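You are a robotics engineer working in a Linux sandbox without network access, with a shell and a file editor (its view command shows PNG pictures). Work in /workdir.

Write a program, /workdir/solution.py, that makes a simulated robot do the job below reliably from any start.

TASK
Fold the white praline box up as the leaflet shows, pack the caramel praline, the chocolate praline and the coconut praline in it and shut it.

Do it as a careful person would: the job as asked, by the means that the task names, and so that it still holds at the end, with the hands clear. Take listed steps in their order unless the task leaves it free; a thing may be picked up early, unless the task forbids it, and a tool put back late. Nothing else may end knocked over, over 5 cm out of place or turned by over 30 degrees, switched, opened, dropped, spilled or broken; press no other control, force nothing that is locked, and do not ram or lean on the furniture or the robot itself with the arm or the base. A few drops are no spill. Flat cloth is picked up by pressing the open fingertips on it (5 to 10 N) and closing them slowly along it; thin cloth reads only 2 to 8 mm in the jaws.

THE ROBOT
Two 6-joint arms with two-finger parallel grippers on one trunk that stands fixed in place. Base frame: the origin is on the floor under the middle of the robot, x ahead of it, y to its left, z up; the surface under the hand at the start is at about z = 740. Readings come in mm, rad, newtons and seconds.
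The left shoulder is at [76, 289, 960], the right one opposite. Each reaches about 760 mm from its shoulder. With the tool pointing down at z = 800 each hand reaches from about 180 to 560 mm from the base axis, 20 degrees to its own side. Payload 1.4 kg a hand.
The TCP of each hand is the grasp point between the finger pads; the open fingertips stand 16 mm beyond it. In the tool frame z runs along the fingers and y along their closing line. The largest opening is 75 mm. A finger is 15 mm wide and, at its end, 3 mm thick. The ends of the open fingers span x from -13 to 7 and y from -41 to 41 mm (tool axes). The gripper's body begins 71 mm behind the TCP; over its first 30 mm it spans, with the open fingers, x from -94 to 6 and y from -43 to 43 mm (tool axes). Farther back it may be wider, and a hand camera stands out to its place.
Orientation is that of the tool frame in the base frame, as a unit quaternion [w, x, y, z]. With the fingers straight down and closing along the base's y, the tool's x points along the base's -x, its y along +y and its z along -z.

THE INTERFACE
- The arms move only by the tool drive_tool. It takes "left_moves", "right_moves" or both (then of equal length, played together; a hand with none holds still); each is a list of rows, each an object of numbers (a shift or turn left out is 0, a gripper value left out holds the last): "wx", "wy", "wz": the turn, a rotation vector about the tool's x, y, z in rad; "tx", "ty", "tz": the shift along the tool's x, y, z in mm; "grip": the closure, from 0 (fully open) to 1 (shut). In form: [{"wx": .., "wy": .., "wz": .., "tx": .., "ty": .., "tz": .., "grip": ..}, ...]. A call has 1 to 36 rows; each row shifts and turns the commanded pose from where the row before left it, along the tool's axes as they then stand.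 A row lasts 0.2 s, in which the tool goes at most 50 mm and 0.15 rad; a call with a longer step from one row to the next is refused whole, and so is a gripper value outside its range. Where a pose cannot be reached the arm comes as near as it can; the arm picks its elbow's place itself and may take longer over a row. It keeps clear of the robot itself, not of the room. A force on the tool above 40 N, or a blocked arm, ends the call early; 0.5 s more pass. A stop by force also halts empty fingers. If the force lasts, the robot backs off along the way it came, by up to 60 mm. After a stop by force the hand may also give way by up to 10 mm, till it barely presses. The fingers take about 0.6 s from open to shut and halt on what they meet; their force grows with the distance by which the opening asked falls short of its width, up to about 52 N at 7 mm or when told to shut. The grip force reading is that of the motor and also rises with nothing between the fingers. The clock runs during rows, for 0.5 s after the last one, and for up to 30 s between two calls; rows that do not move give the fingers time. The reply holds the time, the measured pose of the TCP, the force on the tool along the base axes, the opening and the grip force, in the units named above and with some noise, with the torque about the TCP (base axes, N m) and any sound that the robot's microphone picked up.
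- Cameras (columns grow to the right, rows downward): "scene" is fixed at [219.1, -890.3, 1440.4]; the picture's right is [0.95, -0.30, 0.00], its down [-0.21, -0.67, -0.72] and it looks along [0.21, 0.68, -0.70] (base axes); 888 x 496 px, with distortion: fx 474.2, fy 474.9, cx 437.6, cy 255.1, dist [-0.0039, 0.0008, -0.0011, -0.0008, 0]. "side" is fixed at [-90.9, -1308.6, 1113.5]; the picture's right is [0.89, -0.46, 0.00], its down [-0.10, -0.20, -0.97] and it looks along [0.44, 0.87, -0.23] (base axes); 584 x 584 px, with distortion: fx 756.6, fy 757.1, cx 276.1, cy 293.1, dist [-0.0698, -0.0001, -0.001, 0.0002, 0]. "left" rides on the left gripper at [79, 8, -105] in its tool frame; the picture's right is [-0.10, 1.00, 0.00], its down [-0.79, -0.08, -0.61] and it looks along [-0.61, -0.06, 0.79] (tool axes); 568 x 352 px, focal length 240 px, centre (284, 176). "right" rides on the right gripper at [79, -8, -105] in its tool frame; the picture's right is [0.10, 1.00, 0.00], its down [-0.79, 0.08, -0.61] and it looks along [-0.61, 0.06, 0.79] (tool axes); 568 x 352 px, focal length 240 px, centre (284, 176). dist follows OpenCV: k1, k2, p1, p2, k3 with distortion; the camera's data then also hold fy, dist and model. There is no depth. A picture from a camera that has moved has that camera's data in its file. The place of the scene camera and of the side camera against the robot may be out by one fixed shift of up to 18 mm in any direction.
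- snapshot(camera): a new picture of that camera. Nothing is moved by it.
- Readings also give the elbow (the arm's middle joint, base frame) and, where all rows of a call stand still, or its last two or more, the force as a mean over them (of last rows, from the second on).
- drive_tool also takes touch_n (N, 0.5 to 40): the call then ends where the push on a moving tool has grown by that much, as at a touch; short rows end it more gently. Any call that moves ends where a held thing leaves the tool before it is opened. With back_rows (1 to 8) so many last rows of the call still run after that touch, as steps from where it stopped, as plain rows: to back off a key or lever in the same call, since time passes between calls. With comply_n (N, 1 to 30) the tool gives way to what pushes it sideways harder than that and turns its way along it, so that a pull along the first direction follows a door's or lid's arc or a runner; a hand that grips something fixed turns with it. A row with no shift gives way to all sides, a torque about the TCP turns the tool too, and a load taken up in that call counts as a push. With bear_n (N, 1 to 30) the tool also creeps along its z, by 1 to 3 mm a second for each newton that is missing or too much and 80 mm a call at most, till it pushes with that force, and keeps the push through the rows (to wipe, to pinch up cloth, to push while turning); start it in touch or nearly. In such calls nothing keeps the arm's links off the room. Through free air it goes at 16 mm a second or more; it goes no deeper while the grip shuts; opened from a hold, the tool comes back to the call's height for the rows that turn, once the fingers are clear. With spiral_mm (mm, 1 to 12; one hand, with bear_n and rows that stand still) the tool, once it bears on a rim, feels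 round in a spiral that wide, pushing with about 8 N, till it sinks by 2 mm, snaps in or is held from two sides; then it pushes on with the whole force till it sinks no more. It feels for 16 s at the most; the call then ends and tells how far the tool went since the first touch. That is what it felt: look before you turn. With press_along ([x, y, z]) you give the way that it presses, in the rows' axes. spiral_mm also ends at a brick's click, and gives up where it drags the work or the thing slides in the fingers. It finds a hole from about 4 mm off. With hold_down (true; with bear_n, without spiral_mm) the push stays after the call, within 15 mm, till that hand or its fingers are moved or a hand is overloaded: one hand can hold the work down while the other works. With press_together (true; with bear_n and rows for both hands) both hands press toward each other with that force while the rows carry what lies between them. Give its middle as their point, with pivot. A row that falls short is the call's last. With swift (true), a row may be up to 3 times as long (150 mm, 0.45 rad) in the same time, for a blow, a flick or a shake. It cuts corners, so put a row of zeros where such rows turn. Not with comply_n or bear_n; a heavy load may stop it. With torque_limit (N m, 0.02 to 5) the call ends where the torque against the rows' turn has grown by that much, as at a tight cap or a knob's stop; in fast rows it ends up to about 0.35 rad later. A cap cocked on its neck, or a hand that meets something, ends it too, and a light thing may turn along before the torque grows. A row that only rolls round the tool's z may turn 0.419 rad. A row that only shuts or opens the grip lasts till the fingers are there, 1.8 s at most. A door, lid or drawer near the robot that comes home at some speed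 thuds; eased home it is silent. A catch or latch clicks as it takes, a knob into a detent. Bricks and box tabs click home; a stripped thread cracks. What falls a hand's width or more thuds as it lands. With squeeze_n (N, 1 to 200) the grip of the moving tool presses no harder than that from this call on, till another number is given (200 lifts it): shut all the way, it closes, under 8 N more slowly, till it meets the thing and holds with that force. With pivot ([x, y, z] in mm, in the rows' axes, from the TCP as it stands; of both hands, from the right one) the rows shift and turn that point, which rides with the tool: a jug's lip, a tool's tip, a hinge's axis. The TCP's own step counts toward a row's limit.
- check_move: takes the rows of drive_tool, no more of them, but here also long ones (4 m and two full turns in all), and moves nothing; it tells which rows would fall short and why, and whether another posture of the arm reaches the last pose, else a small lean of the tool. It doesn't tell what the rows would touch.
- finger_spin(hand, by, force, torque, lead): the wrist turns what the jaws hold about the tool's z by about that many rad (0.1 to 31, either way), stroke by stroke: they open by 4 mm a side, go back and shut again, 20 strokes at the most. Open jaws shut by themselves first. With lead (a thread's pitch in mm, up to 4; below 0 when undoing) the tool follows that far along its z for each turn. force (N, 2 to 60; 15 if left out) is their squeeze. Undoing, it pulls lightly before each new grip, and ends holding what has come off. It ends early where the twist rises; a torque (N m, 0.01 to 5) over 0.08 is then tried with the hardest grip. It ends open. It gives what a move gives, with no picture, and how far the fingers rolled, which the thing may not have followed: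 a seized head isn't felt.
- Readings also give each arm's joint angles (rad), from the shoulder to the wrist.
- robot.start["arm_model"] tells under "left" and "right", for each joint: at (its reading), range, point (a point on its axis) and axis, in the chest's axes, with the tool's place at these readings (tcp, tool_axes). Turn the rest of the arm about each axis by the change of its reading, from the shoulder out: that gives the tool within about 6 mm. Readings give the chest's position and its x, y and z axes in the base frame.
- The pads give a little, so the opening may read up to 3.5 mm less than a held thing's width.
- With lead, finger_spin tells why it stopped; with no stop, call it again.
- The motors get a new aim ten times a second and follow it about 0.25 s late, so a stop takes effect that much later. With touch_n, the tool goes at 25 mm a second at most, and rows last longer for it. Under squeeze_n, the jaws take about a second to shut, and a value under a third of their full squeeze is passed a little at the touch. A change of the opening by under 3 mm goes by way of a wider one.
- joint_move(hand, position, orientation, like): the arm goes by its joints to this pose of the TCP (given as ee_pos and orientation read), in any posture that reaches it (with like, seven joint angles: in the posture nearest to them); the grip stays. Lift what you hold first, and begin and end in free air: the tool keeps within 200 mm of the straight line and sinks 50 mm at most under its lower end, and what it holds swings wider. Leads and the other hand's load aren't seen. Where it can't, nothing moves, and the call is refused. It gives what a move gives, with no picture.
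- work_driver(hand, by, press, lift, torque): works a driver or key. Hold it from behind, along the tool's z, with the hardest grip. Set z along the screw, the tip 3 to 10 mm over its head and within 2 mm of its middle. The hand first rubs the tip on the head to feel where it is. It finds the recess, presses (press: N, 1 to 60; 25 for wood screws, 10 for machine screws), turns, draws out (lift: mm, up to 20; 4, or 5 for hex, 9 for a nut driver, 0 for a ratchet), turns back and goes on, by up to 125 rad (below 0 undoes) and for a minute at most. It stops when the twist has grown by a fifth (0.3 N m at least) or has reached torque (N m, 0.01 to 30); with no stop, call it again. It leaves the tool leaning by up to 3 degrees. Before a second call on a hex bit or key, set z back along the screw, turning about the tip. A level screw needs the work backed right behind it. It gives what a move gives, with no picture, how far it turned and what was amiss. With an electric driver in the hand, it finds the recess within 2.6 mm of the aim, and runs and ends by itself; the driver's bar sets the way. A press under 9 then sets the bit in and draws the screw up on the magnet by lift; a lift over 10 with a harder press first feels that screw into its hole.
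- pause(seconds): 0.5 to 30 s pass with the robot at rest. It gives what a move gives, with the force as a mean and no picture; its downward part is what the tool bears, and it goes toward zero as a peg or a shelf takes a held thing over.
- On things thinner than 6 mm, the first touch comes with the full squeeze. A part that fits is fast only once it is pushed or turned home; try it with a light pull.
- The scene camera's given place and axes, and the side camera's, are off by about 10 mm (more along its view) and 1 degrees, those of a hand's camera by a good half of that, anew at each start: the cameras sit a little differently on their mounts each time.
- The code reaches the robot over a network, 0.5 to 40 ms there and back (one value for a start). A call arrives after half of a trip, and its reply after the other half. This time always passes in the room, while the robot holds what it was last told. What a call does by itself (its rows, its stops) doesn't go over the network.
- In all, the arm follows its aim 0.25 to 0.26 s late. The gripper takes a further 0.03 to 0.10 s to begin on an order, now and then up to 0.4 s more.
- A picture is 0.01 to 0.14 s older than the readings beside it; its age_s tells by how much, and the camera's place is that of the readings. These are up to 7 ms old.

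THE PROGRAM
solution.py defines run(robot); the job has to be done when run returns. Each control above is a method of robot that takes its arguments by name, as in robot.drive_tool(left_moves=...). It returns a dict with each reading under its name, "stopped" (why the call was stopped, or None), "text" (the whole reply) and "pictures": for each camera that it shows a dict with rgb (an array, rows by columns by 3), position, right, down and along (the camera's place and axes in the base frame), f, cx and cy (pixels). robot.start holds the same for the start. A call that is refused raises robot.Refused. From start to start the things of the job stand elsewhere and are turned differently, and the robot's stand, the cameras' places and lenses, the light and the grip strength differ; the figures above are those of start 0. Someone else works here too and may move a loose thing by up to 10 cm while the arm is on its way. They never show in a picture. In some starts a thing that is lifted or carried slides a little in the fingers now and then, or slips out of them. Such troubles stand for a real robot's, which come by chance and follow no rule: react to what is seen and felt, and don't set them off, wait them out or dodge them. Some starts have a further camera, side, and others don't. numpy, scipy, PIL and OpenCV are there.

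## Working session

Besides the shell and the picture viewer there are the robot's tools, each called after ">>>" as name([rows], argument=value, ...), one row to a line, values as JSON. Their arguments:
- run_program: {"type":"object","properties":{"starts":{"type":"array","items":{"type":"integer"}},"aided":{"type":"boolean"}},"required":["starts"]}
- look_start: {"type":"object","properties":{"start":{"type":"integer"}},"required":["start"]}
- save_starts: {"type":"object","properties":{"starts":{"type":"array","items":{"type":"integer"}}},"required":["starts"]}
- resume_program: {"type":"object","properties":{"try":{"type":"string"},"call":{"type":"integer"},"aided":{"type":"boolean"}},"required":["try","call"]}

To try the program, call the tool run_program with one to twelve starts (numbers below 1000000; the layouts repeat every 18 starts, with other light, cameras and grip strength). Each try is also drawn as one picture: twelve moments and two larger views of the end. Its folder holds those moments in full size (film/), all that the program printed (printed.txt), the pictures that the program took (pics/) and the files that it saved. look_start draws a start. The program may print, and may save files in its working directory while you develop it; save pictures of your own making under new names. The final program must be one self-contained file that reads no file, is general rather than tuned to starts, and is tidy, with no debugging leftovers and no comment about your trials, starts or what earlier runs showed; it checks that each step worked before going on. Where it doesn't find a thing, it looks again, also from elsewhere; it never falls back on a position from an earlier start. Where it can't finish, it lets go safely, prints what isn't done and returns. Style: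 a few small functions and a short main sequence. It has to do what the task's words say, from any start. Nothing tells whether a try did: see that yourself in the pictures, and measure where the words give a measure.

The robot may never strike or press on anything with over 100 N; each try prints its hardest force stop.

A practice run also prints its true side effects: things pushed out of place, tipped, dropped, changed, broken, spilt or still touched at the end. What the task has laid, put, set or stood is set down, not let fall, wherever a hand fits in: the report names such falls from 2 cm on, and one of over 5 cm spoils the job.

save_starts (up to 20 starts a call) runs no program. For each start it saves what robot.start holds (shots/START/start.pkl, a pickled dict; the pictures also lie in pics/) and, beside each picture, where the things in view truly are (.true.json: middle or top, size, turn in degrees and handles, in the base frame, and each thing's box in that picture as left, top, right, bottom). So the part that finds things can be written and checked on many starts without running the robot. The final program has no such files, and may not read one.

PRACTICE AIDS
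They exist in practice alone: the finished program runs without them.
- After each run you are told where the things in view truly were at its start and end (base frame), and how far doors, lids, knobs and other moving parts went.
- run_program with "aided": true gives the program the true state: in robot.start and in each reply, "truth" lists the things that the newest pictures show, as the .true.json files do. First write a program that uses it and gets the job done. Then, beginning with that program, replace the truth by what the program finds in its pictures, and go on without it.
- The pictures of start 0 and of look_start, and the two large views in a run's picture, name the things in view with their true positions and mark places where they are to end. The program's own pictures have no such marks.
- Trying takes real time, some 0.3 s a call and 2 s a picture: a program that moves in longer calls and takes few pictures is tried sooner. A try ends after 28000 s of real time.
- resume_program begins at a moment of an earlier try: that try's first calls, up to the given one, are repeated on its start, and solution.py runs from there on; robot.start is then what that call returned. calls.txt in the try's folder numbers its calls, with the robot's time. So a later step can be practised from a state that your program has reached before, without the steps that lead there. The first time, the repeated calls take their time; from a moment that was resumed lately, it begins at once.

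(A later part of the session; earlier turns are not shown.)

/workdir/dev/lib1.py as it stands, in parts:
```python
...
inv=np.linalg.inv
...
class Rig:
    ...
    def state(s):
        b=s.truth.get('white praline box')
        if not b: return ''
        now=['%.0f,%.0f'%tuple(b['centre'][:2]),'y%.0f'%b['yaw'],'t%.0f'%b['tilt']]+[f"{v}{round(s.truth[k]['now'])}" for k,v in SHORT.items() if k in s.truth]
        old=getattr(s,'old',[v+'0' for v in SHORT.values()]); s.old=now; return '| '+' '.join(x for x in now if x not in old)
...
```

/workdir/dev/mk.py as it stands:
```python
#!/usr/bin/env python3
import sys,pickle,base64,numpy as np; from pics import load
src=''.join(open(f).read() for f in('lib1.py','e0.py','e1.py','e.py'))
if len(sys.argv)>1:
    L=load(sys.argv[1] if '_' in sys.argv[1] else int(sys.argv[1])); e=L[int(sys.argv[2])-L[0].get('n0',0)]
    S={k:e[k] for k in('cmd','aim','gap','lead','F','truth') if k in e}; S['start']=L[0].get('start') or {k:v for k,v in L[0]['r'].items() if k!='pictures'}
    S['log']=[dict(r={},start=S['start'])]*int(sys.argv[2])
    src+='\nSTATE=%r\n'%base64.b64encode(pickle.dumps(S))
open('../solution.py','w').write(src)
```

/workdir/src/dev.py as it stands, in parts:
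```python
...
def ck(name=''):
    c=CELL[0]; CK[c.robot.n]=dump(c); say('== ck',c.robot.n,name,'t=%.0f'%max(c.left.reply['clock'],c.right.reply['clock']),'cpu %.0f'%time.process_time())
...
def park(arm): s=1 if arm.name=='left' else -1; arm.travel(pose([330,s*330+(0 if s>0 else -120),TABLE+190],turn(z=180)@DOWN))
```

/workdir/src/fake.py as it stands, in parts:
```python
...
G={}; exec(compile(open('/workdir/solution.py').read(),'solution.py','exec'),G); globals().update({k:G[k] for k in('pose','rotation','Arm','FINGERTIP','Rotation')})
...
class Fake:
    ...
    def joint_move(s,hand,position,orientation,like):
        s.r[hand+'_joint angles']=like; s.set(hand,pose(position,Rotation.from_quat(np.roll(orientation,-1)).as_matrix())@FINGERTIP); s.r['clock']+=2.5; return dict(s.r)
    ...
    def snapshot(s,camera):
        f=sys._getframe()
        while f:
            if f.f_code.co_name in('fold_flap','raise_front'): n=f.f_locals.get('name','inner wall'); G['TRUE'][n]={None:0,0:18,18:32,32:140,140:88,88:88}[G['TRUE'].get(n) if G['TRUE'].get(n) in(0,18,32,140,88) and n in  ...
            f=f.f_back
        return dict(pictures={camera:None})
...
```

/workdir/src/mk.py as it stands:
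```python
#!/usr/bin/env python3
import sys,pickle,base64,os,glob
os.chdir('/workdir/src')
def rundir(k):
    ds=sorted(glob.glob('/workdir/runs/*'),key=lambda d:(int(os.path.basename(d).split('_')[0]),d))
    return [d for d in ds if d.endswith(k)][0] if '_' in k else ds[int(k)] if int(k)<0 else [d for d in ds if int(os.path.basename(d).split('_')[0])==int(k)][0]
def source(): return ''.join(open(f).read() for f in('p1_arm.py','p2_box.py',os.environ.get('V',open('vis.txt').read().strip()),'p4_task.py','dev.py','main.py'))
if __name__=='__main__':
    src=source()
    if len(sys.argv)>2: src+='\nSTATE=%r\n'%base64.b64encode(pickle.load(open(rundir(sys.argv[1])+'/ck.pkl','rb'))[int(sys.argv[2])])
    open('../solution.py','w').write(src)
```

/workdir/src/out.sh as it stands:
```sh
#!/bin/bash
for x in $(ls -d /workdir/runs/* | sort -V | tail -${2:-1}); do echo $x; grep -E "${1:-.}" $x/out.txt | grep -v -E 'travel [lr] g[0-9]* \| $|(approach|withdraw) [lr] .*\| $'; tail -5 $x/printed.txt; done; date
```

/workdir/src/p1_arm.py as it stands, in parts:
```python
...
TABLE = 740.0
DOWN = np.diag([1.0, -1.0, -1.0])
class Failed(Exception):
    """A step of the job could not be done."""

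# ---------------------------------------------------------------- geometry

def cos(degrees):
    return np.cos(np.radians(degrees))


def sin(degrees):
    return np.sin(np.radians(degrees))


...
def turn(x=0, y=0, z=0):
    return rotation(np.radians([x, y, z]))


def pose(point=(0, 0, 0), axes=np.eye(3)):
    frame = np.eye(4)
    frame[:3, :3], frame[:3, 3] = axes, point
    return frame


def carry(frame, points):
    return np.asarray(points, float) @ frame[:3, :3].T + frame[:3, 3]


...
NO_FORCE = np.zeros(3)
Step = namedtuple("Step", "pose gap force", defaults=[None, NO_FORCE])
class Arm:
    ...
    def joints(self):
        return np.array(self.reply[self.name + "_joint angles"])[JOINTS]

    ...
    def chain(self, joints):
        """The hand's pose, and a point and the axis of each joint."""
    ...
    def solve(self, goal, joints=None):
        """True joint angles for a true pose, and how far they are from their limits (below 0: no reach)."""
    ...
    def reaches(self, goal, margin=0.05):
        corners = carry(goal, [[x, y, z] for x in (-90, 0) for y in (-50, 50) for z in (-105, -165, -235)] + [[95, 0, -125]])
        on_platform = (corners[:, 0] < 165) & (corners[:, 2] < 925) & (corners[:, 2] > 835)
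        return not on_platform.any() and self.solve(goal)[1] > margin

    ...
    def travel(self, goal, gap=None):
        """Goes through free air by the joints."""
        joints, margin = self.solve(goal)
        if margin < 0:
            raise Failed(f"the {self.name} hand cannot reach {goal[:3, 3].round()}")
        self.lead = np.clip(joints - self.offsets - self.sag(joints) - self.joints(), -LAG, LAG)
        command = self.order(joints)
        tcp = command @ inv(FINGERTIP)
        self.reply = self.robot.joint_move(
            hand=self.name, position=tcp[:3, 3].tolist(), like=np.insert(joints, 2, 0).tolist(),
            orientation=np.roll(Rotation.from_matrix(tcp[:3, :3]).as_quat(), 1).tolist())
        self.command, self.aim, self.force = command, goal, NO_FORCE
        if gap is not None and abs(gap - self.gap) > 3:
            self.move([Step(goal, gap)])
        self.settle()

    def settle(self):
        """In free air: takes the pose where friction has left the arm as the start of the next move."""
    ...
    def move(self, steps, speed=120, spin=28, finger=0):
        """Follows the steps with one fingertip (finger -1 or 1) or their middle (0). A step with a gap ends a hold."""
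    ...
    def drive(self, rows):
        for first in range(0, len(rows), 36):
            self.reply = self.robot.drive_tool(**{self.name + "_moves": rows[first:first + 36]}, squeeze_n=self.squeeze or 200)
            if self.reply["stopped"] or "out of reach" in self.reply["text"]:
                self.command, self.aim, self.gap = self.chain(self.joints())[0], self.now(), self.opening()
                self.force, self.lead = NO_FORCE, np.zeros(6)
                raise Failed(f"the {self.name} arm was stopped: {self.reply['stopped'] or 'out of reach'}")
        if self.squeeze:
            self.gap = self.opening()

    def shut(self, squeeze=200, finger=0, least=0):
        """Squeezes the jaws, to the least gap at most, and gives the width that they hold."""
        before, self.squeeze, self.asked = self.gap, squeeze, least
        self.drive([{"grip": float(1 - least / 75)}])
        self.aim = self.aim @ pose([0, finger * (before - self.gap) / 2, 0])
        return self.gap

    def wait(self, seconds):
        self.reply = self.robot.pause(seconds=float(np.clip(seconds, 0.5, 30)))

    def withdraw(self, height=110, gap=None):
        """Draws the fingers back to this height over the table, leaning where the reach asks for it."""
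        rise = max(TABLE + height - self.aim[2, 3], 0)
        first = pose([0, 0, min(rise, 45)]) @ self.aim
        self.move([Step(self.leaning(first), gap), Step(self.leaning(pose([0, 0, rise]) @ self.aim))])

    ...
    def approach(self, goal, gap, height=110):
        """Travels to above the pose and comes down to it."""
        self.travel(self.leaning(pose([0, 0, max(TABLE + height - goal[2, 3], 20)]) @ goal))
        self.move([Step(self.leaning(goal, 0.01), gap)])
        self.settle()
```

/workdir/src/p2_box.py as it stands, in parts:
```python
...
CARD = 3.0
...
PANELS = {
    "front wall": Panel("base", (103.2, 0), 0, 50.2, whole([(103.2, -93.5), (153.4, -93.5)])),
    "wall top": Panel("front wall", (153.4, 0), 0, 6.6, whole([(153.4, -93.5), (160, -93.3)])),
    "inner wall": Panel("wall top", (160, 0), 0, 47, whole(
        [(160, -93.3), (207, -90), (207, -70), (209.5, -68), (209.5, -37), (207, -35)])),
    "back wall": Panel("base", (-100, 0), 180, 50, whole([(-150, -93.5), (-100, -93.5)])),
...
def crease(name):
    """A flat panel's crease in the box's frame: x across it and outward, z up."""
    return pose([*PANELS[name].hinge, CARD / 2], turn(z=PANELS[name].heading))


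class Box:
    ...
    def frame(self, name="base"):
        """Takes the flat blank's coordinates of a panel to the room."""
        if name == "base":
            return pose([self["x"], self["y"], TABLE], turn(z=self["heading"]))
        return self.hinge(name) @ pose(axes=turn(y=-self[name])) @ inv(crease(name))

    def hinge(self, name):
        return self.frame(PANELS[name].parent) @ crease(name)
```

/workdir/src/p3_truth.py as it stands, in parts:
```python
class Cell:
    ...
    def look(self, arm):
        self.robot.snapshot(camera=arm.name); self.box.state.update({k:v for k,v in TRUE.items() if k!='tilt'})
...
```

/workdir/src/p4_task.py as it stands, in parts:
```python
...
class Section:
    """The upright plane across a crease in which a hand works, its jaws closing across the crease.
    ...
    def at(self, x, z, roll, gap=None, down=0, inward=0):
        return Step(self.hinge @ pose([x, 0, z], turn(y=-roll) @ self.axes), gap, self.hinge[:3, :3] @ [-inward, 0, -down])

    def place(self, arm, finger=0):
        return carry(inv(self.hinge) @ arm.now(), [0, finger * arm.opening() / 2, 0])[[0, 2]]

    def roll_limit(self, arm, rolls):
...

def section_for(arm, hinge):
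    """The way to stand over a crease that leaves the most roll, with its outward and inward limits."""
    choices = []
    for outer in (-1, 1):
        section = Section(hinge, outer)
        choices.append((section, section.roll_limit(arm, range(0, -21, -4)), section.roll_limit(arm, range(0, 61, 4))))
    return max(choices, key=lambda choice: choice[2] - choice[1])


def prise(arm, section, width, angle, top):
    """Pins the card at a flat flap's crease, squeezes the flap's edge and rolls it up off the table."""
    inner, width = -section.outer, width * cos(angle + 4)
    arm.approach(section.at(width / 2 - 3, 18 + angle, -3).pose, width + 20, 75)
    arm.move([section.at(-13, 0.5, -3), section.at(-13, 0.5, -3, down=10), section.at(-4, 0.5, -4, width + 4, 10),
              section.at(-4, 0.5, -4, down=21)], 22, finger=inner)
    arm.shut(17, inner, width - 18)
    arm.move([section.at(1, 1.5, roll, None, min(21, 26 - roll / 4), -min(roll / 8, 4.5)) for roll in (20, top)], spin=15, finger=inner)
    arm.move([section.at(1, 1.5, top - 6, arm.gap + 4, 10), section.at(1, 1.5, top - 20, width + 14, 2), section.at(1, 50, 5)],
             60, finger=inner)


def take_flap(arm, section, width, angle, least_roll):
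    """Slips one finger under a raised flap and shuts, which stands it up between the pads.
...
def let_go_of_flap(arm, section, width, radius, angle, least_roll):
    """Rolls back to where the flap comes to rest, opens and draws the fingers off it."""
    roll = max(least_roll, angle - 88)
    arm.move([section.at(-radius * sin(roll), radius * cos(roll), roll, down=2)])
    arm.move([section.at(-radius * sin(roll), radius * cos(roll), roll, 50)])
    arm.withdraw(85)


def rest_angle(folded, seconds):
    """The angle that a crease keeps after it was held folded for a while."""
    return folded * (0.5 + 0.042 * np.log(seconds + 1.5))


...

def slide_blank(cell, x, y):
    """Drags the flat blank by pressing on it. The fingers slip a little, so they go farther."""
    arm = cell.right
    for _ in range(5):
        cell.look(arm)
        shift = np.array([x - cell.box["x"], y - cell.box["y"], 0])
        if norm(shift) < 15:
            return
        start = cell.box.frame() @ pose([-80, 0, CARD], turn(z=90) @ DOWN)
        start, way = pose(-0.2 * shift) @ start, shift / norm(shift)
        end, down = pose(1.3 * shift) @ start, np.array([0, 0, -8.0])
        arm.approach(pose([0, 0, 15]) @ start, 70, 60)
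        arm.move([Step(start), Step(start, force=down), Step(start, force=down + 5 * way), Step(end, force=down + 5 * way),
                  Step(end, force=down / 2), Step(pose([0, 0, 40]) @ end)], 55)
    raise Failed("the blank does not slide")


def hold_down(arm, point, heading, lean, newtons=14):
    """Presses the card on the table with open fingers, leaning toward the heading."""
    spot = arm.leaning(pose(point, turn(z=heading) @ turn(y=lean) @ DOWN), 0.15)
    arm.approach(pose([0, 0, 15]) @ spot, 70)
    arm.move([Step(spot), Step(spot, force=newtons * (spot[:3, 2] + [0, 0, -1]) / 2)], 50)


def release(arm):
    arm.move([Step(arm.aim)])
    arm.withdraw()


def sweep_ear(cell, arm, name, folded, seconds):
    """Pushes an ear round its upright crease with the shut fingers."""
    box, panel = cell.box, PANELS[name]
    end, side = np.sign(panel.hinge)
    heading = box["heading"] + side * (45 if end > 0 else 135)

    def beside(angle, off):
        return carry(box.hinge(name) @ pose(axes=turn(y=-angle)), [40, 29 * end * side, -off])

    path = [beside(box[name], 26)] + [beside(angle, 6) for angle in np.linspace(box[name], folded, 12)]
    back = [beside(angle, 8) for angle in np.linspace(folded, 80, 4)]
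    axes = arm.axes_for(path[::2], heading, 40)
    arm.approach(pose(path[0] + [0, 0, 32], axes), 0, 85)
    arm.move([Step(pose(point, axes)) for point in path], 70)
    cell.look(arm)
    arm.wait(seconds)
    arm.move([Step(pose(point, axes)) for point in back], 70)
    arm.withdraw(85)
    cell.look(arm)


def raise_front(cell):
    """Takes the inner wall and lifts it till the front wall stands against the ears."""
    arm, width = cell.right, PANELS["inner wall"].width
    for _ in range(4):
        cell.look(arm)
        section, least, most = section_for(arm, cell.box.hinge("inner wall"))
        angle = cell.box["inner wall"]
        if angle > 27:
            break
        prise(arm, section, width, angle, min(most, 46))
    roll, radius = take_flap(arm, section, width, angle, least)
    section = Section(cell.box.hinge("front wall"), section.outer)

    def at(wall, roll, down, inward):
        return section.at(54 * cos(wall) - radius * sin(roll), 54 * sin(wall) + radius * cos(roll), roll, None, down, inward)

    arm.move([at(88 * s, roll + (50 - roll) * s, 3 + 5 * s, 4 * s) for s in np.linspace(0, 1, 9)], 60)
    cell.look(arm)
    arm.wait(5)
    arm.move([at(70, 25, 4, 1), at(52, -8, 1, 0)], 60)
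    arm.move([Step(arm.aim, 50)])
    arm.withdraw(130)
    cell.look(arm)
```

>>> resume_program(try="027_start13", call=6, aided=true)

```text
start 13: the program ran to its end; ended at 23 s after 6 calls; force stops 0; side effects: none; picture: runs/028_start13/film.png
truly, at the start (base frame, mm): white praline box middle [404.0, -51.0, 741.0], turned 179.0 degrees; caramel praline middle [478.0, 294.0, 758.0], turned -86.0 degrees; white praline box inside top [404.0, -53.0, 743.0], turned 179.0 degrees; chocolate praline middle [398.0, 289.0, 758.0], turned -46.0 degrees; coconut praline middle [318.0, 283.0, 758.0], turned -6.0 degrees; white praline box right side middle [283.0, -50.0, 741.0], turned to 0.0 degrees (shut 90.0, open 0.0); praline board middle [398.0, 289.0, 745.0], turned 94.0 degrees; white praline box right front ear middle [284.0, 78.0, 741.0], turned to -0.0 degrees (shut 90.0, open 0.0); white praline box right back ear middle [281.0, -176.0, 741.0], turned to 0.0 degrees (shut 90.0, open 0.0); white praline box inner wall middle [406.0, 132.0, 741.0], turned to 0.0 degrees (shut 90.0, open 0.0); white praline box front wall middle [405.0, 76.0, 741.0], turned to -0.0 degrees (shut 90.0, open 0.0); white praline box wall top middle [406.0, 104.0, 741.0], turned to -0.0 degrees (shut 90.0, open 0.0); white praline box back wall middle [403.0, -178.0, 741.0], turned to -0.0 degrees (shut 90.0, open 0.0); white praline box left side middle [526.0, -52.0, 741.0], turned to 0.0 degrees (shut 90.0, open 0.0); white praline box right lid wing middle [290.0, -301.0, 741.0], turned to 0.0 degrees (shut 90.0, open 0.0); white praline box left front ear middle [527.0, 75.0, 741.0], turned to -0.0 degrees (shut 90.0, open 0.0)
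truly, at the end (base frame, mm): white praline box middle [415.0, -161.0, 741.0], turned 176.0 degrees; caramel praline middle [478.0, 294.0, 758.0], turned -86.0 degrees; white praline box inside top [415.0, -163.0, 743.0], turned 176.0 degrees; chocolate praline middle [398.0, 289.0, 758.0], turned -46.0 degrees; coconut praline middle [318.0, 283.0, 758.0], turned -6.0 degrees; white praline box left side middle [535.0, -170.0, 747.0], turned to 13.7 degrees (shut 90.0, open 0.0); white praline box left back ear middle [526.0, -296.0, 748.0], turned to 0.2 degrees (shut 90.0, open 0.0); white praline box back wall middle [405.0, -287.0, 742.0], turned to 0.0 degrees (shut 90.0, open 0.0); white praline box left front ear middle [544.0, -43.0, 747.0], turned to 0.0 degrees (shut 90.0, open 0.0); white praline box front wall middle [424.0, -35.0, 742.0], turned to 0.1 degrees (shut 90.0, open 0.0); white praline box wall top middle [426.0, -6.0, 742.0], turned to -0.0 degrees (shut 90.0, open 0.0); praline board middle [398.0, 289.0, 745.0], turned 94.0 degrees; white praline box right side middle [293.0, -152.0, 742.0], turned to 0.2 degrees (shut 90.0, open 0.0); white praline box inner wall middle [428.0, 22.0, 742.0], turned to 0.0 degrees (shut 90.0, open 0.0); white praline box left lid wing middle [508.0, -420.0, 742.0], turned to 0.1 degrees (shut 90.0, open 0.0); white praline box right back ear middle [284.0, -278.0, 742.0], turned to 0.2 degrees (shut 90.0, open 0.0)
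truly, parts that move: white praline box right side turns from 90 (shut) to 0 (open) degrees: 0 at the start, 0 to 0.2 on the way, 0.2 at the end; white praline box right front ear turns from 90 (shut) to 0 (open) degrees: -0 at the start, -0 to -0 on the way, -0 at the end; white praline box right back ear turns from 90 (shut) to 0 (open) degrees: 0 at the start, 0 to 0.2 on the way, 0.2 at the end; white praline box inner wall turns from 90 (shut) to 0 (open) degrees: 0 at the start, 0 to 0 on the way, 0 at the end; white praline box front wall turns from 90 (shut) to 0 (open) degrees: -0 at the start, -0 to 0.1 on the way, 0.1 at the end; white praline box wall top turns from 90 (shut) to 0 (open) degrees: -0 at the start, -0 to -0 on the way, -0 at the end; white praline box back wall turns from 90 (shut) to 0 (open) degrees: -0 at the start, -0 to 0.2 on the way, 0 at the end; white praline box left side turns from 90 (shut) to 0 (open) degrees: 0 at the start, 0 to 13.7 on the way, 13.7 at the end
```

```bash
cd /workdir/src && ./out.sh
```

```text
/workdir/runs/028_start13
10 fold_flap/prise r e -2,-3,-2 F 0,0,22 g54 | 412,-162
11 prise/shut r e -1,-4,-3 F -2,1,21 g47/10 | 413,-162
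12 fold_flap/prise r e 0,-2,-1 F 0,3,1 g34/0 | 415,-162 FS14 stopped in row 17 (right hand): the held thing left the tool; the commanded pose is now the measured one
EXC <run_path>.Failed: the right arm was stopped: stopped in row 17 (right hand): the held thing left the tool; the commanded pose is now the measured one ['run:550', 'main:559', 'fold_flap:416', 'prise:366', 'move:195', 'drive:209']
== ck 12 end t=23 cpu 1
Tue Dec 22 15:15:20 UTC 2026
```

```bash
cd /workdir/src && python3 - <<'E'
s=open('p4_task.py').read()
s=s.replace("arm.shut(17, inner, width - 18)","arm.shut(16, inner)")
open('p4_task.py','w').write(s)
s=open('p1_arm.py').read()
s=s.replace('''                raise Failed(f"the {self.name} arm was stopped: {self.reply['stopped'] or 'out of reach'}")''','''                if "left the tool" in self.reply["text"]:
                    return
                raise Stopped(f"the {self.name} arm was stopped: {self.reply['stopped'] or 'out of reach'}")''')
s=s.replace('''# ---------------------------------------------------------------- geometry''','''class Stopped(Failed):
    """An arm's move ended early."""


# ---------------------------------------------------------------- geometry''')
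s=s.replace('''def shut(self, squeeze=200, finger=0, least=0):
        """Squeezes the jaws, to the least gap at most, and gives the width that they hold."""
        before, self.squeeze, self.asked = self.gap, squeeze, least
        self.drive([{"grip": float(1 - least / 75)}])''','''def shut(self, squeeze=200, finger=0):
        """Squeezes the jaws while one finger, or their middle, stays in place. Gives the width held."""
        before, self.squeeze, self.asked = self.gap, squeeze, 0
        self.drive([{"grip": 1.0}])''')
open('p1_arm.py','w').write(s)
E
./mk.py 27 6 && python3 fake.py | tail -1
```

```text
== ck 127 end t=225 cpu 3
```

>>> resume_program(try="027_start13", call=6, aided=true)

```text
start 13: the program ran to its end; ended at 201 s after 69 calls; force stops 0; side effects: none; picture: runs/029_start13/film.png
truly, at the start (base frame, mm): white praline box middle [404.0, -51.0, 741.0], turned 179.0 degrees; caramel praline middle [478.0, 294.0, 758.0], turned -86.0 degrees; white praline box inside top [404.0, -53.0, 743.0], turned 179.0 degrees; chocolate praline middle [398.0, 289.0, 758.0], turned -46.0 degrees; coconut praline middle [318.0, 283.0, 758.0], turned -6.0 degrees; white praline box right side middle [283.0, -50.0, 741.0], turned to 0.0 degrees (shut 90.0, open 0.0); praline board middle [398.0, 289.0, 745.0], turned 94.0 degrees; white praline box right front ear middle [284.0, 78.0, 741.0], turned to -0.0 degrees (shut 90.0, open 0.0); white praline box right back ear middle [281.0, -176.0, 741.0], turned to 0.0 degrees (shut 90.0, open 0.0); white praline box inner wall middle [406.0, 132.0, 741.0], turned to 0.0 degrees (shut 90.0, open 0.0); white praline box front wall middle [405.0, 76.0, 741.0], turned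 to -0.0 degrees (shut 90.0, open 0.0); white praline box wall top middle [406.0, 104.0, 741.0], turned to -0.0 degrees (shut 90.0, open 0.0); white praline box back wall middle [403.0, -178.0, 741.0], turned to -0.0 degrees (shut 90.0, open 0.0); white praline box left side middle [526.0, -52.0, 741.0], turned to 0.0 degrees (shut 90.0, open 0.0); white praline box right lid wing middle [290.0, -301.0, 741.0], turned to 0.0 degrees (shut 90.0, open 0.0); white praline box left front ear middle [527.0, 75.0, 741.0], turned to -0.0 degrees (shut 90.0, open 0.0)
truly, at the end (base frame, mm): white praline box middle [419.0, -158.0, 741.0], turned 175.0 degrees; caramel praline middle [478.0, 294.0, 758.0], turned -86.0 degrees; white praline box inside top [419.0, -160.0, 743.0], turned 175.0 degrees; chocolate praline middle [398.0, 289.0, 758.0], turned -46.0 degrees; coconut praline middle [318.0, 283.0, 758.0], turned -6.0 degrees; white praline box right side middle [317.0, -149.0, 766.0], turned to 77.7 degrees (shut 90.0, open 0.0); white praline box right back ear middle [306.0, -275.0, 766.0], turned to 0.3 degrees (shut 90.0, open 0.0); white praline box right front ear middle [329.0, -22.0, 766.0], turned to -0.0 degrees (shut 90.0, open 0.0); white praline box back wall middle [408.0, -284.0, 742.0], turned to 0.0 degrees (shut 90.0, open 0.0); white praline box front wall middle [430.0, -32.0, 742.0], turned to 0.2 degrees (shut 90.0, open 0.0); white praline box left side middle [516.0, -166.0, 767.0], turned to 88.3 degrees (shut 90.0, open 0.0); praline board middle [398.0, 289.0, 745.0], turned 94.0 degrees; white praline box wall top middle [433.0, -3.0, 742.0], turned to -0.1 degrees (shut 90.0, open 0.0); white praline box left back ear middle [513.0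, -292.0, 766.0], turned to -18.3 degrees (shut 90.0, open 0.0); white praline box inner wall middle [435.0, 25.0, 742.0], turned to -0.1 degrees (shut 90.0, open 0.0); white praline box right lid wing middle [285.0, -399.0, 742.0], turned to 0.2 degrees (shut 90.0, open 0.0)
truly, parts that move: white praline box right side turns from 90 (shut) to 0 (open) degrees: 0 at the start, 0 to 130.8 on the way, 77.7 at the end; white praline box right front ear turns from 90 (shut) to 0 (open) degrees: -0 at the start, -0 to 0.4 on the way, -0 at the end; white praline box right back ear turns from 90 (shut) to 0 (open) degrees: 0 at the start, 0 to 0.4 on the way, 0.3 at the end; white praline box inner wall turns from 90 (shut) to 0 (open) degrees: 0 at the start, -0.1 to 0 on the way, -0.1 at the end; white praline box front wall turns from 90 (shut) to 0 (open) degrees: -0 at the start, -0 to 0.7 on the way, 0.2 at the end; white praline box wall top turns from 90 (shut) to 0 (open) degrees: -0 at the start, -0.1 to -0 on the way, -0.1 at the end; white praline box back wall turns from 90 (shut) to 0 (open) degrees: -0 at the start, -0 to 0.3 on the way, 0 at the end; white praline box left side turns from 90 (shut) to 0 (open) degrees: 0 at the start, 0 to 150 on the way, 88.3 at the end
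```

```bash
cd /workdir/src && ./out.sh
```

```text
/workdir/runs/029_start13
10 fold_flap/prise r e -2,-3,-3 F -2,9,22 g53 | 411,-162
11 prise/shut r e -1,-4,-3 F 1,0,22 g47/10 | 413,-162
12 fold_flap/prise r e 0,0,-1 F 0,0,14 g46/16 | FS46
13 fold_flap/prise r e 0,1,0 F -1,9,-1 g64 | 414,-161 FS18
17 fold_flap/prise r e -1,-1,-3 F -1,10,22 g51 | 416,-161
18 prise/shut r e 0,-3,-3 F 0,2,22 g46/13 | 
19 fold_flap/prise r e 0,1,0 F -1,3,17 g44/15 | FS65
20 fold_flap/prise r e 0,0,1 F -3,13,1 g60 | 418,-161 FS32
22 fold_flap/take_flap r e 1,1,3 F -2,15,1 g44 | 
23 fold_flap/take_flap r e 0,3,-4 F 2,-9,-1 g44 | 
24 fold_flap/take_flap r e -1,0,-6 F 1,-9,4 g3 | 419,-161 FS80
25 take_flap/shut r e -1,0,-6 F 1,-8,4 g3/13 | 
26 fold_flap r e 0,0,3 F 0,-2,15 g3/58 | FS146 FF-17 FB-17
28 pause 11.0 | FS150 FF-36 FB-37
29 fold_flap/let_go_of r e -1,-5,1 F -1,8,3 g2/58 | 425,-160 FS92 FF-18 FB-18
30 fold_flap/let_go_of r e 0,-1,1 F -1,5,1 g50 | FS89
== ck 32  t=68 cpu 1
36 fold_flap/prise r e -4,7,1 F 2,-5,21 g53 | 422,-159
37 prise/shut r e -3,8,1 F 0,0,24 g46/16 | 
38 fold_flap/prise r e -2,3,-1 F -2,4,17 g46/15 | NS44
39 fold_flap/prise r e -1,1,-1 F 2,-4,-1 g64 | 423,-159 NS14
43 fold_flap/prise r e -3,5,1 F -1,-3,21 g51 | 421,-159
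44 prise/shut r e -4,7,1 F 1,-3,22 g47/12 | 
45 fold_flap/prise r e -2,1,-2 F -1,0,16 g45/14 | NS59
46 fold_flap/prise r e -2,0,-1 F 2,-4,-1 g61 | 421,-160 NS25
50 fold_flap/prise r e -3,6,0 F 2,-5,21 g47 | 419,-159 NS26
51 prise/shut r e -2,7,0 F 1,-3,21 g43/11 | 
52 fold_flap/prise r e -1,0,-2 F -1,2,16 g41/14 | NS71
53 fold_flap/prise r e -1,-1,-1 F 3,-5,-1 g58 | 418,-160 h85 NS36 FS88 FW1
55 fold_flap/take_flap r e -2,0,0 F 1,-3,0 g37 | 
56 fold_flap/take_flap r e -2,4,0 F -2,5,8 g37 | 
57 fold_flap/take_flap r e 0,-1,-2 F 1,0,-1 g5 | 422,-160 NS63
58 take_flap/shut r e 0,-1,-2 F 1,1,0 g5/7 | 
59 fold_flap r e 0,-2,-1 F -3,9,8 g2/58 | 421,-159 NS129 FW0
61 pause 30.0 | NS130
62 fold_flap/let_go_of r e 1,-3,1 F 2,-5,2 g2/58 | NS85
63 fold_flap/let_go_of r e -2,0,-1 F 0,-1,-1 g50 | NS77
66 fold_flap/take_flap r e -2,0,-1 F 2,-4,0 g16 | 
67 fold_flap/take_flap r e -1,1,-3 F 1,2,3 g16 | 
68 fold_flap/take_flap r e 0,2,-4 F -1,0,7 g2 | 419,-159
69 take_flap/shut r e 0,2,-4 F -1,0,7 g2/58 | NS78
70 fold_flap r e -1,2,-2 F -3,8,6 g2/58 | NS131
73 fold_flap/let_go_of r e 0,1,0 F 4,-4,2 g2/58 | NS87
74 fold_flap/let_go_of r e 0,1,1 F 1,-1,-1 g50 | NS78
EXC <run_path>.Failed: the near side does not stay up ['run:556', 'main:566', 'fold_flap:430']
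== ck 75 end t=201 cpu 2
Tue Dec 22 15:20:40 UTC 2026
```

```bash
cd /workdir/src && python3 - <<'E'
s=open('p4_task.py').read()
a=s.index('def rest_angle'); b=s.index('def slide_blank')
s=s[:a]+'''def rest_angle(folded):
    """The angle that a crease keeps after it was held folded for some seconds."""
    return max(0.7 * folded - 13, 0)


def fold_flap(cell, name, enough, top, along=0):
    """Folds a flap that lies on the table far over, so that it stays up when it springs back."""
    arm, width = cell.right, PANELS[name].width
    for _ in range(7):
        cell.look(arm)
        if cell.box[name] > enough:
            return
        section, least, most = section_for(arm, cell.box.hinge(name) @ pose([0, along, 0]))
        if cell.box[name] < 24:
            prise(arm, section, width, cell.box[name], min(most, 42))
            continue
        roll, radius = take_flap(arm, section, width, cell.box[name], least)
        arm.move([section.at(-radius * sin(r), radius * cos(r), r, down=6) for r in np.linspace(roll, min(most, top), 7)])
        arm.wait(6)
        let_go_of_flap(arm, section, width, radius, rest_angle(90 + min(most, top)), least)
    raise Failed(f"the {name} does not stay up")


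'''+s[b:]
s=s.replace("range(0, 61, 4)","range(0, 61, 2)")
open('p4_task.py','w').write(s)
s=open('p1_arm.py').read()
s=s.replace('self.drive([{"grip": 1.0}])','self.drive([{"grip": 1.0}] + [{"tx": 0.0}] * 4)')
open('p1_arm.py','w').write(s)
E
cat > main.py <<'E'
def main(cell):
    L,R,box=cell.left,cell.right,cell.box
    def front_ears():
        hold_down(R,carry(box.frame(),[-200,0,CARD]),box['heading']+150,10)
        for n in('far front ear','near front ear'): sweep_ear(cell,L,n,152,5)
        release(R)
    def back_ears():
        hold_down(L,carry(box.frame(),[170,20,CARD]),box['heading']+20,20)
        for n in('far back ear','near back ear'): sweep_ear(cell,R,n,156,5)
        release(L); park(L)
    stages=[lambda:(park(L),slide_blank(cell,405,-170)),lambda:fold_flap(cell,'far side',70,47,-20),lambda:fold_flap(cell,'near side',70,47,20),front_ears,back_ears,lambda:raise_front(cell)]
    for k in range(FIRST,min(LAST+1,len(stages))): stages[k](); ck(f'stage {k} done')
E
python3 - <<'E'
s=open('/workdir/src/mk.py').read()
s=s.replace("    src=source()\n","    src=source()+'\\nFIRST,LAST=%s,%s\\n'%(os.environ.get('A',0),os.environ.get('B',99))\n")
open('/workdir/src/mk.py','w').write(s)
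E
A=3 ./mk.py 29 75 && python3 fake.py | tail -3; tail -3 ../runs/029_start13/calls.txt
```

```text
== ck 118 stage 4 done t=79 cpu 1
EXC Failed: the right hand cannot reach [435.  20. 740.] ['run:554', 'main:571', '<lambda>:570', 'raise_front:490', 'prise:369', 'move:188']
== ck 121 end t=82 cpu 2
73 198.6 s drive_tool
74 199.6 s drive_tool
75 200.9 s drive_tool
```

>>> resume_program(try="029_start13", call=75, aided=true)

```text
start 13: the program ran to its end; ended at 278 s after 46 calls; force stops 0; side effects: none; picture: runs/030_start13/film.png
truly, at the start (base frame, mm): white praline box middle [404.0, -51.0, 741.0], turned 179.0 degrees; caramel praline middle [478.0, 294.0, 758.0], turned -86.0 degrees; white praline box inside top [404.0, -53.0, 743.0], turned 179.0 degrees; chocolate praline middle [398.0, 289.0, 758.0], turned -46.0 degrees; coconut praline middle [318.0, 283.0, 758.0], turned -6.0 degrees; white praline box right side middle [283.0, -50.0, 741.0], turned to 0.0 degrees (shut 90.0, open 0.0); praline board middle [398.0, 289.0, 745.0], turned 94.0 degrees; white praline box right front ear middle [284.0, 78.0, 741.0], turned to -0.0 degrees (shut 90.0, open 0.0); white praline box right back ear middle [281.0, -176.0, 741.0], turned to 0.0 degrees (shut 90.0, open 0.0); white praline box inner wall middle [406.0, 132.0, 741.0], turned to 0.0 degrees (shut 90.0, open 0.0); white praline box front wall middle [405.0, 76.0, 741.0], turned to -0.0 degrees (shut 90.0, open 0.0); white praline box wall top middle [406.0, 104.0, 741.0], turned to -0.0 degrees (shut 90.0, open 0.0); white praline box back wall middle [403.0, -178.0, 741.0], turned to -0.0 degrees (shut 90.0, open 0.0); white praline box left side middle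 [526.0, -52.0, 741.0], turned to 0.0 degrees (shut 90.0, open 0.0); white praline box right lid wing middle [290.0, -301.0, 741.0], turned to 0.0 degrees (shut 90.0, open 0.0); white praline box left front ear middle [527.0, 75.0, 741.0], turned to -0.0 degrees (shut 90.0, open 0.0)
truly, at the end (base frame, mm): white praline box middle [418.0, -160.0, 742.0], turned 175.0 degrees; caramel praline middle [478.0, 294.0, 758.0], turned -86.0 degrees; white praline box inside top [417.0, -162.0, 743.0], turned 175.0 degrees; chocolate praline middle [398.0, 289.0, 758.0], turned -46.0 degrees; coconut praline middle [318.0, 283.0, 758.0], turned -6.0 degrees; white praline box inner wall middle [434.0, 22.0, 742.0], turned to 0.5 degrees (shut 90.0, open 0.0); white praline box wall top middle [431.0, -6.0, 742.0], turned to -0.5 degrees (shut 90.0, open 0.0); white praline box front wall middle [429.0, -34.0, 742.0], turned to 0.0 degrees (shut 90.0, open 0.0); white praline box left front ear middle [525.0, -42.0, 767.0], turned to -0.1 degrees (shut 90.0, open 0.0); white praline box right front ear middle [333.0, -25.0, 767.0], turned to 11.5 degrees (shut 90.0, open 0.0); white praline box left side middle [514.0, -169.0, 767.0], turned to 89.4 degrees (shut 90.0, open 0.0); white praline box right side middle [316.0, -151.0, 766.0], turned to 77.8 degrees (shut 90.0, open 0.0); praline board middle [398.0, 289.0, 745.0], turned 94.0 degrees; praline box leaflet middle [732.0, -55.0, 873.0], turned -75.0 degrees; white praline box back wall middle [407.0, -287.0, 742.0], turned to -0.2 degrees (shut 90.0, open 0.0); white praline box right back ear middle [314.0, -276.0, 768.0], turned to 18.2 degrees (shut 90.0, open 0.0)
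truly, parts that move: white praline box right side turns from 90 (shut) to 0 (open) degrees: 0 at the start, 0 to 130.8 on the way, 77.8 at the end; white praline box right front ear turns from 90 (shut) to 0 (open) degrees: -0 at the start, -0 to 28.2 on the way, 11.5 at the end; white praline box right back ear turns from 90 (shut) to 0 (open) degrees: 0 at the start, 0 to 37.7 on the way, 18.2 at the end; white praline box inner wall turns from 90 (shut) to 0 (open) degrees: 0 at the start, -0.1 to 1.3 on the way, 0.5 at the end; white praline box front wall turns from 90 (shut) to 0 (open) degrees: -0 at the start, -1.9 to 0.7 on the way, 0 at the end; white praline box wall top turns from 90 (shut) to 0 (open) degrees: -0 at the start, -0.5 to 1.4 on the way, -0.5 at the end; white praline box back wall turns from 90 (shut) to 0 (open) degrees: -0 at the start, -0.2 to 0.3 on the way, -0.2 at the end; white praline box left side turns from 90 (shut) to 0 (open) degrees: 0 at the start, 0 to 150 on the way, 89.4 at the end
```

```bash
cd /workdir/src && ./out.sh
```

```text
/workdir/runs/030_start13
76 approach/travel r g50 | TF0
78 front_ear/hold_down r e 1,4,0 F 0,1,19 g70 | 
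81 front_ear/sweep_ear l e 12,-11,11 F 12,12,2 g0 | 418,-159 FS113 FF1 WT1 IW1
84 front_ear/sweep_ear l e -7,-12,9 F -6,-7,-1 g0 | FS128 FF0
85 sweep_ear/withdraw l e 1,0,-3 F 4,5,-3 g0 | FS89 FF1
89 front_ear/sweep_ear l e 44,14,12 F -2,-9,6 g0 | 418,-161 NS94 NF28
92 front_ear/sweep_ear l e 2,22,10 F -10,-6,4 g0 | NS97 FW-2
93 sweep_ear/withdraw l e -3,4,-2 F 6,8,-4 g0 | NS78 NF12 FW-1
95 front_ear/release r e -1,3,1 F 1,2,6 g70 | 
== ck 96 stage 3 done t=238 cpu 1
99 back_ears/hold_down l e 0,4,0 F 3,0,17 g70 | WT0 IW0
102 back_ears/sweep_ear r e -5,-9,5 F -4,6,2 g0 | FS116 FF0 FB0 FW0
104 pause 5.0 | FS115
105 back_ears/sweep_ear r e 3,-18,6 F 4,-10,-1 g0 | 417,-161 FS125 FB1
106 sweep_ear/withdraw r e -3,0,-2 F 0,0,-3 g0 | FS90 FB0
108 approach/travel r g0 | FS89
110 back_ears/sweep_ear r e -44,17,11 F -8,-7,4 g0 | NS91 NB38
113 back_ears/sweep_ear r e 0,28,7 F 4,-1,4 g0 | NS93
114 sweep_ear/withdraw r e 3,0,0 F 1,-3,-3 g0 | 418,-161 NS78 NB18 IW1
116 back_ears/release l e 0,3,2 F 3,4,4 g70 | IW0
== ck 118 stage 4 done t=275 cpu 1
EXC <run_path>.Failed: the right hand cannot reach [434.  18. 740.] ['run:554', 'main:571', '<lambda>:570', 'raise_front:490', 'prise:369', 'move:188']
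== ck 121 end t=278 cpu 1
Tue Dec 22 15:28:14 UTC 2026
```

```bash
cd /workdir/src && python3 - <<'E'
s=open('p4_task.py').read()
a=s.index('def hold_down'); b=s.index('def raise_front')
s=s[:a]+'''def hold_down(arm, point, heading, lean, newtons=14):
    """Presses the card on the table with both fingertips, the hand leaning toward the heading."""
    spots = [pose(point, turn(z=heading) @ turn(y=lean) @ turn(z=flip) @ DOWN) for flip in (0, 180)]
    spot = max(spots, key=lambda spot: arm.solve(spot)[1])
    arm.approach(pose([0, 0, 15]) @ spot, 44, 90)
    arm.move([Step(spot), Step(spot, force=newtons * (spot[:3, 2] + [0, 0, -2]) / 3)], 50)


def release(arm):
    arm.move([Step(arm.aim)])
    arm.withdraw(90)


def fold_ear(cell, name, folded):
    """Takes an ear from above and twists it round its upright crease."""
    arm, box, panel = cell.right, cell.box, PANELS[name]
    end, side = np.sign(panel.hinge)
    corner = box.frame() @ pose([*panel.hinge, 29], turn(z=panel.heading))

    def holding(angle):
        return corner @ pose(axes=turn(z=-end * side * angle)) @ pose([40, 0, 0], turn(z=90 + 90 * side) @ DOWN)

    first = next(angle for angle in range(int(box[name]), folded, 3) if arm.reaches(holding(angle), 0.08))
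    start = pose(carry(box.frame(name) @ crease(name), [40, 28 * end * side, 0]), holding(first)[:3, :3])
    arm.approach(pose([0, 0, 34]) @ start, 36, 85)
    arm.move([Step(start), Step(holding(first), 3)], 60)
    if not 1 < arm.shut() < 7:
        raise Failed(f"the {name} is not between the fingers")
    arm.move([Step(holding(angle)) for angle in np.linspace(first, folded, 10)], spin=38)
    arm.wait(5)
    cell.look(arm)
    arm.move([Step(holding(angle)) for angle in np.linspace(folded, rest_angle(folded), 4)], spin=38)
    arm.move([Step(arm.aim, 30)])
    arm.withdraw(85)


'''+s[b:]
a=s.index('def section_for'); b=s.index('def prise')
s=s[:a]+'''def section_for(arm, hinge):
    """The way to stand over a crease that leaves the most roll, with its outward and inward limits."""
    choices = []
    for outer in (-1, 1):
        for along in (0, -25, 25, -50, 50):
            section = Section(hinge @ pose([0, along, 0]), outer)
            least, most = section.roll_limit(arm, range(4, -17, -4)), section.roll_limit(arm, range(30, 57, 2))
            choices.append((most - 3 * max(least, -12) - abs(along) / 20, section, least, most))
    return max(choices, key=lambda choice: choice[0])[1:]


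'''+s[b:]
s=s.replace("def fold_flap(cell, name, enough, top, along=0):","def fold_flap(cell, name, enough, top):").replace("cell.box.hinge(name) @ pose([0, along, 0]))\n        if cell.box[name] < 24","cell.box.hinge(name))\n        if cell.box[name] < 24")
s=s.replace('section = Section(cell.box.hinge("front wall"), section.outer)','section = Section(section.hinge @ pose([-57, 0, 0]), section.outer)').replace("if angle > 27","if angle > 24")
open('p4_task.py','w').write(s)
E
cat > main.py <<'E'
def main(cell):
    L,R,box=cell.left,cell.right,cell.box
    def ears(side,names):
        hold_down(L,carry(box.frame(),[188,62*side,CARD]),box['heading']+35*side,35)
        for n in names: fold_ear(cell,n,150)
        release(L)
    stages=[lambda:(park(L),slide_blank(cell,405,-190)),lambda:fold_flap(cell,'far side',70,47),lambda:fold_flap(cell,'near side',70,47),
      lambda:ears(1,['far front ear','far back ear']),lambda:(ears(-1,['near front ear','near back ear']),park(L)),lambda:raise_front(cell)]
    for k in range(FIRST,min(LAST+1,len(stages))): stages[k](); ck(f'stage {k} done')
E
A=3 ./mk.py 29 75 && python3 fake.py | tail -4
```

```text
EXC Failed: the right hand cannot reach [540. -31. 779.] ['run:559', 'main:573', '<lambda>:572', 'ears:569', 'fold_ear:475', 'move:188']
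== ck 80 end t=9 cpu 1
```

```bash
cd /workdir/src && python3 - <<'E'
s=open('p4_task.py').read()
a=s.index('def hold_down')
s=s[:a]+'''def shift_box(cell, x, y, heading):
    """Slides the box over the table by its far side."""
    arm, box = cell.right, cell.box
    for _ in range(3):
        cell.look(arm)
        if np.hypot(box["x"] - x, box["y"] - y) < 12 and abs(box["heading"] - heading) < 3:
            return
        section, least, _ = section_for(arm, box.hinge("far side") @ pose([0, -25, 0]))
        _, radius = take_flap(arm, section, PANELS["far side"].width, box["far side"], least)
        held = section.at(0, radius + 1, 0).pose
        change = pose([x, y, TABLE], turn(z=heading)) @ inv(box.frame())
        arm.move([Step(held), Step(change @ held)], 80, 20)
        arm.move([Step(arm.aim, 40)])
        box.state.update(x=x, y=y, heading=heading)
        arm.withdraw(85)
    raise Failed("the box does not slide")


'''+s[a:]
open('p4_task.py','w').write(s)
s=open('main.py').read()
s=s.replace("lambda:ears(1,['far front ear','far back ear'])","lambda:(shift_box(cell,400,-195,90),ck(),ears(1,['far front ear','far back ear']))")
open('main.py','w').write(s)
s=open('fake.py').read()
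s=s.replace("            f=f.f_back","            if f.f_code.co_name in('shift_box','slide_blank') and f.f_locals['_']: G['TRUE'].update({k:f.f_locals[k] for k in('x','y','heading') if k in f.f_locals})\n            f=f.f_back")
open('fake.py','w').write(s)
E
A=3 ./mk.py 29 75 && python3 fake.py | tail -6
```

```text
== ck 84  t=15 cpu 1
== ck 109 stage 3 done t=66 cpu 1
== ck 135 stage 4 done t=120 cpu 2
== ck 161 stage 5 done t=170 cpu 2
== ck 161 end t=170 cpu 2
```

>>> resume_program(try="029_start13", call=75, aided=true)

```text
start 13: the program ran to its end; ended at 273 s after 38 calls; force stops 0; side effects: treat box inner is still touched; picture: runs/031_start13/film.png
truly, at the start (base frame, mm): white praline box middle [404.0, -51.0, 741.0], turned 179.0 degrees; caramel praline middle [478.0, 294.0, 758.0], turned -86.0 degrees; white praline box inside top [404.0, -53.0, 743.0], turned 179.0 degrees; chocolate praline middle [398.0, 289.0, 758.0], turned -46.0 degrees; coconut praline middle [318.0, 283.0, 758.0], turned -6.0 degrees; white praline box right side middle [283.0, -50.0, 741.0], turned to 0.0 degrees (shut 90.0, open 0.0); praline board middle [398.0, 289.0, 745.0], turned 94.0 degrees; white praline box right front ear middle [284.0, 78.0, 741.0], turned to -0.0 degrees (shut 90.0, open 0.0); white praline box right back ear middle [281.0, -176.0, 741.0], turned to 0.0 degrees (shut 90.0, open 0.0); white praline box inner wall middle [406.0, 132.0, 741.0], turned to 0.0 degrees (shut 90.0, open 0.0); white praline box front wall middle [405.0, 76.0, 741.0], turned to -0.0 degrees (shut 90.0, open 0.0); white praline box wall top middle [406.0, 104.0, 741.0], turned to -0.0 degrees (shut 90.0, open 0.0); white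 praline box back wall middle [403.0, -178.0, 741.0], turned to -0.0 degrees (shut 90.0, open 0.0); white praline box left side middle [526.0, -52.0, 741.0], turned to 0.0 degrees (shut 90.0, open 0.0); white praline box right lid wing middle [290.0, -301.0, 741.0], turned to 0.0 degrees (shut 90.0, open 0.0); white praline box left front ear middle [527.0, 75.0, 741.0], turned to -0.0 degrees (shut 90.0, open 0.0)
truly, at the end (base frame, mm): white praline box middle [405.0, -197.0, 742.0], turned 179.0 degrees; caramel praline middle [478.0, 294.0, 758.0], turned -86.0 degrees; white praline box inside top [405.0, -199.0, 743.0], turned 179.0 degrees; chocolate praline middle [398.0, 289.0, 758.0], turned -46.0 degrees; coconut praline middle [318.0, 283.0, 758.0], turned -6.0 degrees; white praline box inner wall middle [408.0, -14.0, 741.0], turned to 0.1 degrees (shut 90.0, open 0.0); white praline box left back ear middle [472.0, -298.0, 767.0], turned to 87.6 degrees (shut 90.0, open 0.0); white praline box wall top middle [408.0, -42.0, 742.0], turned to -0.2 degrees (shut 90.0, open 0.0); white praline box left front ear middle [474.0, -99.0, 767.0], turned to 87.5 degrees (shut 90.0, open 0.0); white praline box front wall middle [407.0, -71.0, 742.0], turned to 0.0 degrees (shut 90.0, open 0.0); white praline box back wall middle [403.0, -324.0, 742.0], turned to -0.0 degrees (shut 90.0, open 0.0); white praline box left side middle [502.0, -199.0, 767.0], turned to 89.4 degrees (shut 90.0, open 0.0); white praline box right back ear middle [301.0, -322.0, 766.0], turned to 0.3 degrees (shut 90.0, open 0.0); white praline box right front ear middle [305.0, -68.0, 766.0], turned to -0.0 degrees (shut 90.0, open 0.0); white praline box lid middle [401.0,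 -446.0, 742.0], turned to -0.0 degrees (shut 90.0, open 0.0); white praline box left lid wing middle [513.0, -451.0, 742.0], turned to 0.1 degrees (shut 90.0, open 0.0)
truly, parts that move: white praline box right side turns from 90 (shut) to 0 (open) degrees: 0 at the start, 0 to 77.7 on the way, 77.5 at the end; white praline box right front ear turns from 90 (shut) to 0 (open) degrees: -0 at the start, -0 to -0 on the way, -0 at the end; white praline box right back ear turns from 90 (shut) to 0 (open) degrees: 0 at the start, 0 to 0.3 on the way, 0.3 at the end; white praline box inner wall turns from 90 (shut) to 0 (open) degrees: 0 at the start, -0.1 to 0.4 on the way, 0.1 at the end; white praline box front wall turns from 90 (shut) to 0 (open) degrees: -0 at the start, -0.1 to 0.6 on the way, 0 at the end; white praline box wall top turns from 90 (shut) to 0 (open) degrees: -0 at the start, -0.3 to -0 on the way, -0.2 at the end; white praline box back wall turns from 90 (shut) to 0 (open) degrees: -0 at the start, -1 to -0 on the way, -0 at the end; white praline box left side turns from 90 (shut) to 0 (open) degrees: 0 at the start, 0 to 90.3 on the way, 89.4 at the end
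```

```bash
cd /workdir/src && ./out.sh
```

```text
/workdir/runs/031_start13
77 shift_box/take_flap r e 1,1,0 F -1,5,1 g16 | 
78 shift_box/take_flap r e 0,1,-2 F 1,-1,3 g16 | 
79 shift_box/take_flap r e -2,3,-6 F 1,-3,8 g2 | 418,-159
80 take_flap/shut r e -2,3,-6 F 0,-2,8 g2/58 | 
81 shift_box r e -3,-4,1 F 0,1,0 g2/58 | 404,-194 h90 FS90
82 shift_box r e -3,-1,-2 F 1,-4,-1 g40 | FS89
== ck 84  t=217 cpu 1
87 ears/hold_down l e 0,1,2 F 8,7,20 g44 | 405,-196 h89
90 ears/fold_ear r e 0,-1,0 F 4,-12,0 g3 | FS90 FF4
91 fold_ear/shut r e 0,-1,0 F 3,-9,0 g2/58 | 
92 ears/fold_ear r e -4,-1,1 F 4,-14,0 g2/58 | FF150 BW-1
95 ears/fold_ear r e -4,0,0 F 2,-3,1 g2/58 | t1 FF92 FW1
96 ears/fold_ear r e -4,1,-3 F 2,-5,0 g30 | t0 FF88 FW0 BW0
100 ears/fold_ear r e -3,-1,-1 F 1,-2,3 g3 | FB-17
101 fold_ear/shut r e -3,-1,-2 F 1,-1,2 g2/58 | 
102 ears/fold_ear r e 1,1,-1 F 0,-11,-2 g2/58 | 405,-197 FB150
105 ears/fold_ear r e 0,3,-1 F -1,2,1 g2/58 | 404,-197 FS89 FB92
106 ears/fold_ear r e 0,3,-1 F 0,-1,0 g30 | FB88
108 ears/release l e -3,-2,4 F 3,3,4 g44 | 405,-198
== ck 109 stage 3 done t=268 cpu 1
112 ears/hold_down l e -3,0,1 F 3,0,16 g44 | 
113 approach/travel REFUSED it found no way there; nothing moved
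EXC Refused: it found no way there; nothing moved ['run:577', 'main:591', '<lambda>:590', 'ears:587', 'fold_ear:492', 'approach:256', 'travel:159', 'call:553', 'call:67', '_answer:53']
== ck 113 end t=273 cpu 1
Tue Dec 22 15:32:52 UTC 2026
```

```bash
cd /workdir/src && python3 - <<'E'
s=open('p1_arm.py').read()
s=s.replace('''        self.reply = self.robot.joint_move(
            hand=self.name, position=tcp[:3, 3].tolist(), like=np.insert(joints, 2, 0).tolist(),
            orientation=np.roll(Rotation.from_matrix(tcp[:3, :3]).as_quat(), 1).tolist())
        self.command, self.aim, self.force = command, goal, NO_FORCE
''','''        try:
            self.reply = self.robot.joint_move(
                hand=self.name, position=tcp[:3, 3].tolist(), like=np.insert(joints, 2, 0).tolist(),
                orientation=np.roll(Rotation.from_matrix(tcp[:3, :3]).as_quat(), 1).tolist())
            self.command, self.aim, self.force = command, goal, NO_FORCE
        except self.robot.Refused:
            way = np.linspace(self.solve(self.aim, self.joints())[0], joints, 8)
            self.move([Step(self.base @ self.chain(angles)[0]) for angles in way], 200, 38)
''')
open('p1_arm.py','w').write(s)
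E
A=4 ./mk.py 31 109 && python3 fake.py | tail -2
```

```text
== ck 161 stage 5 done t=104 cpu 2
== ck 161 end t=104 cpu 2
```

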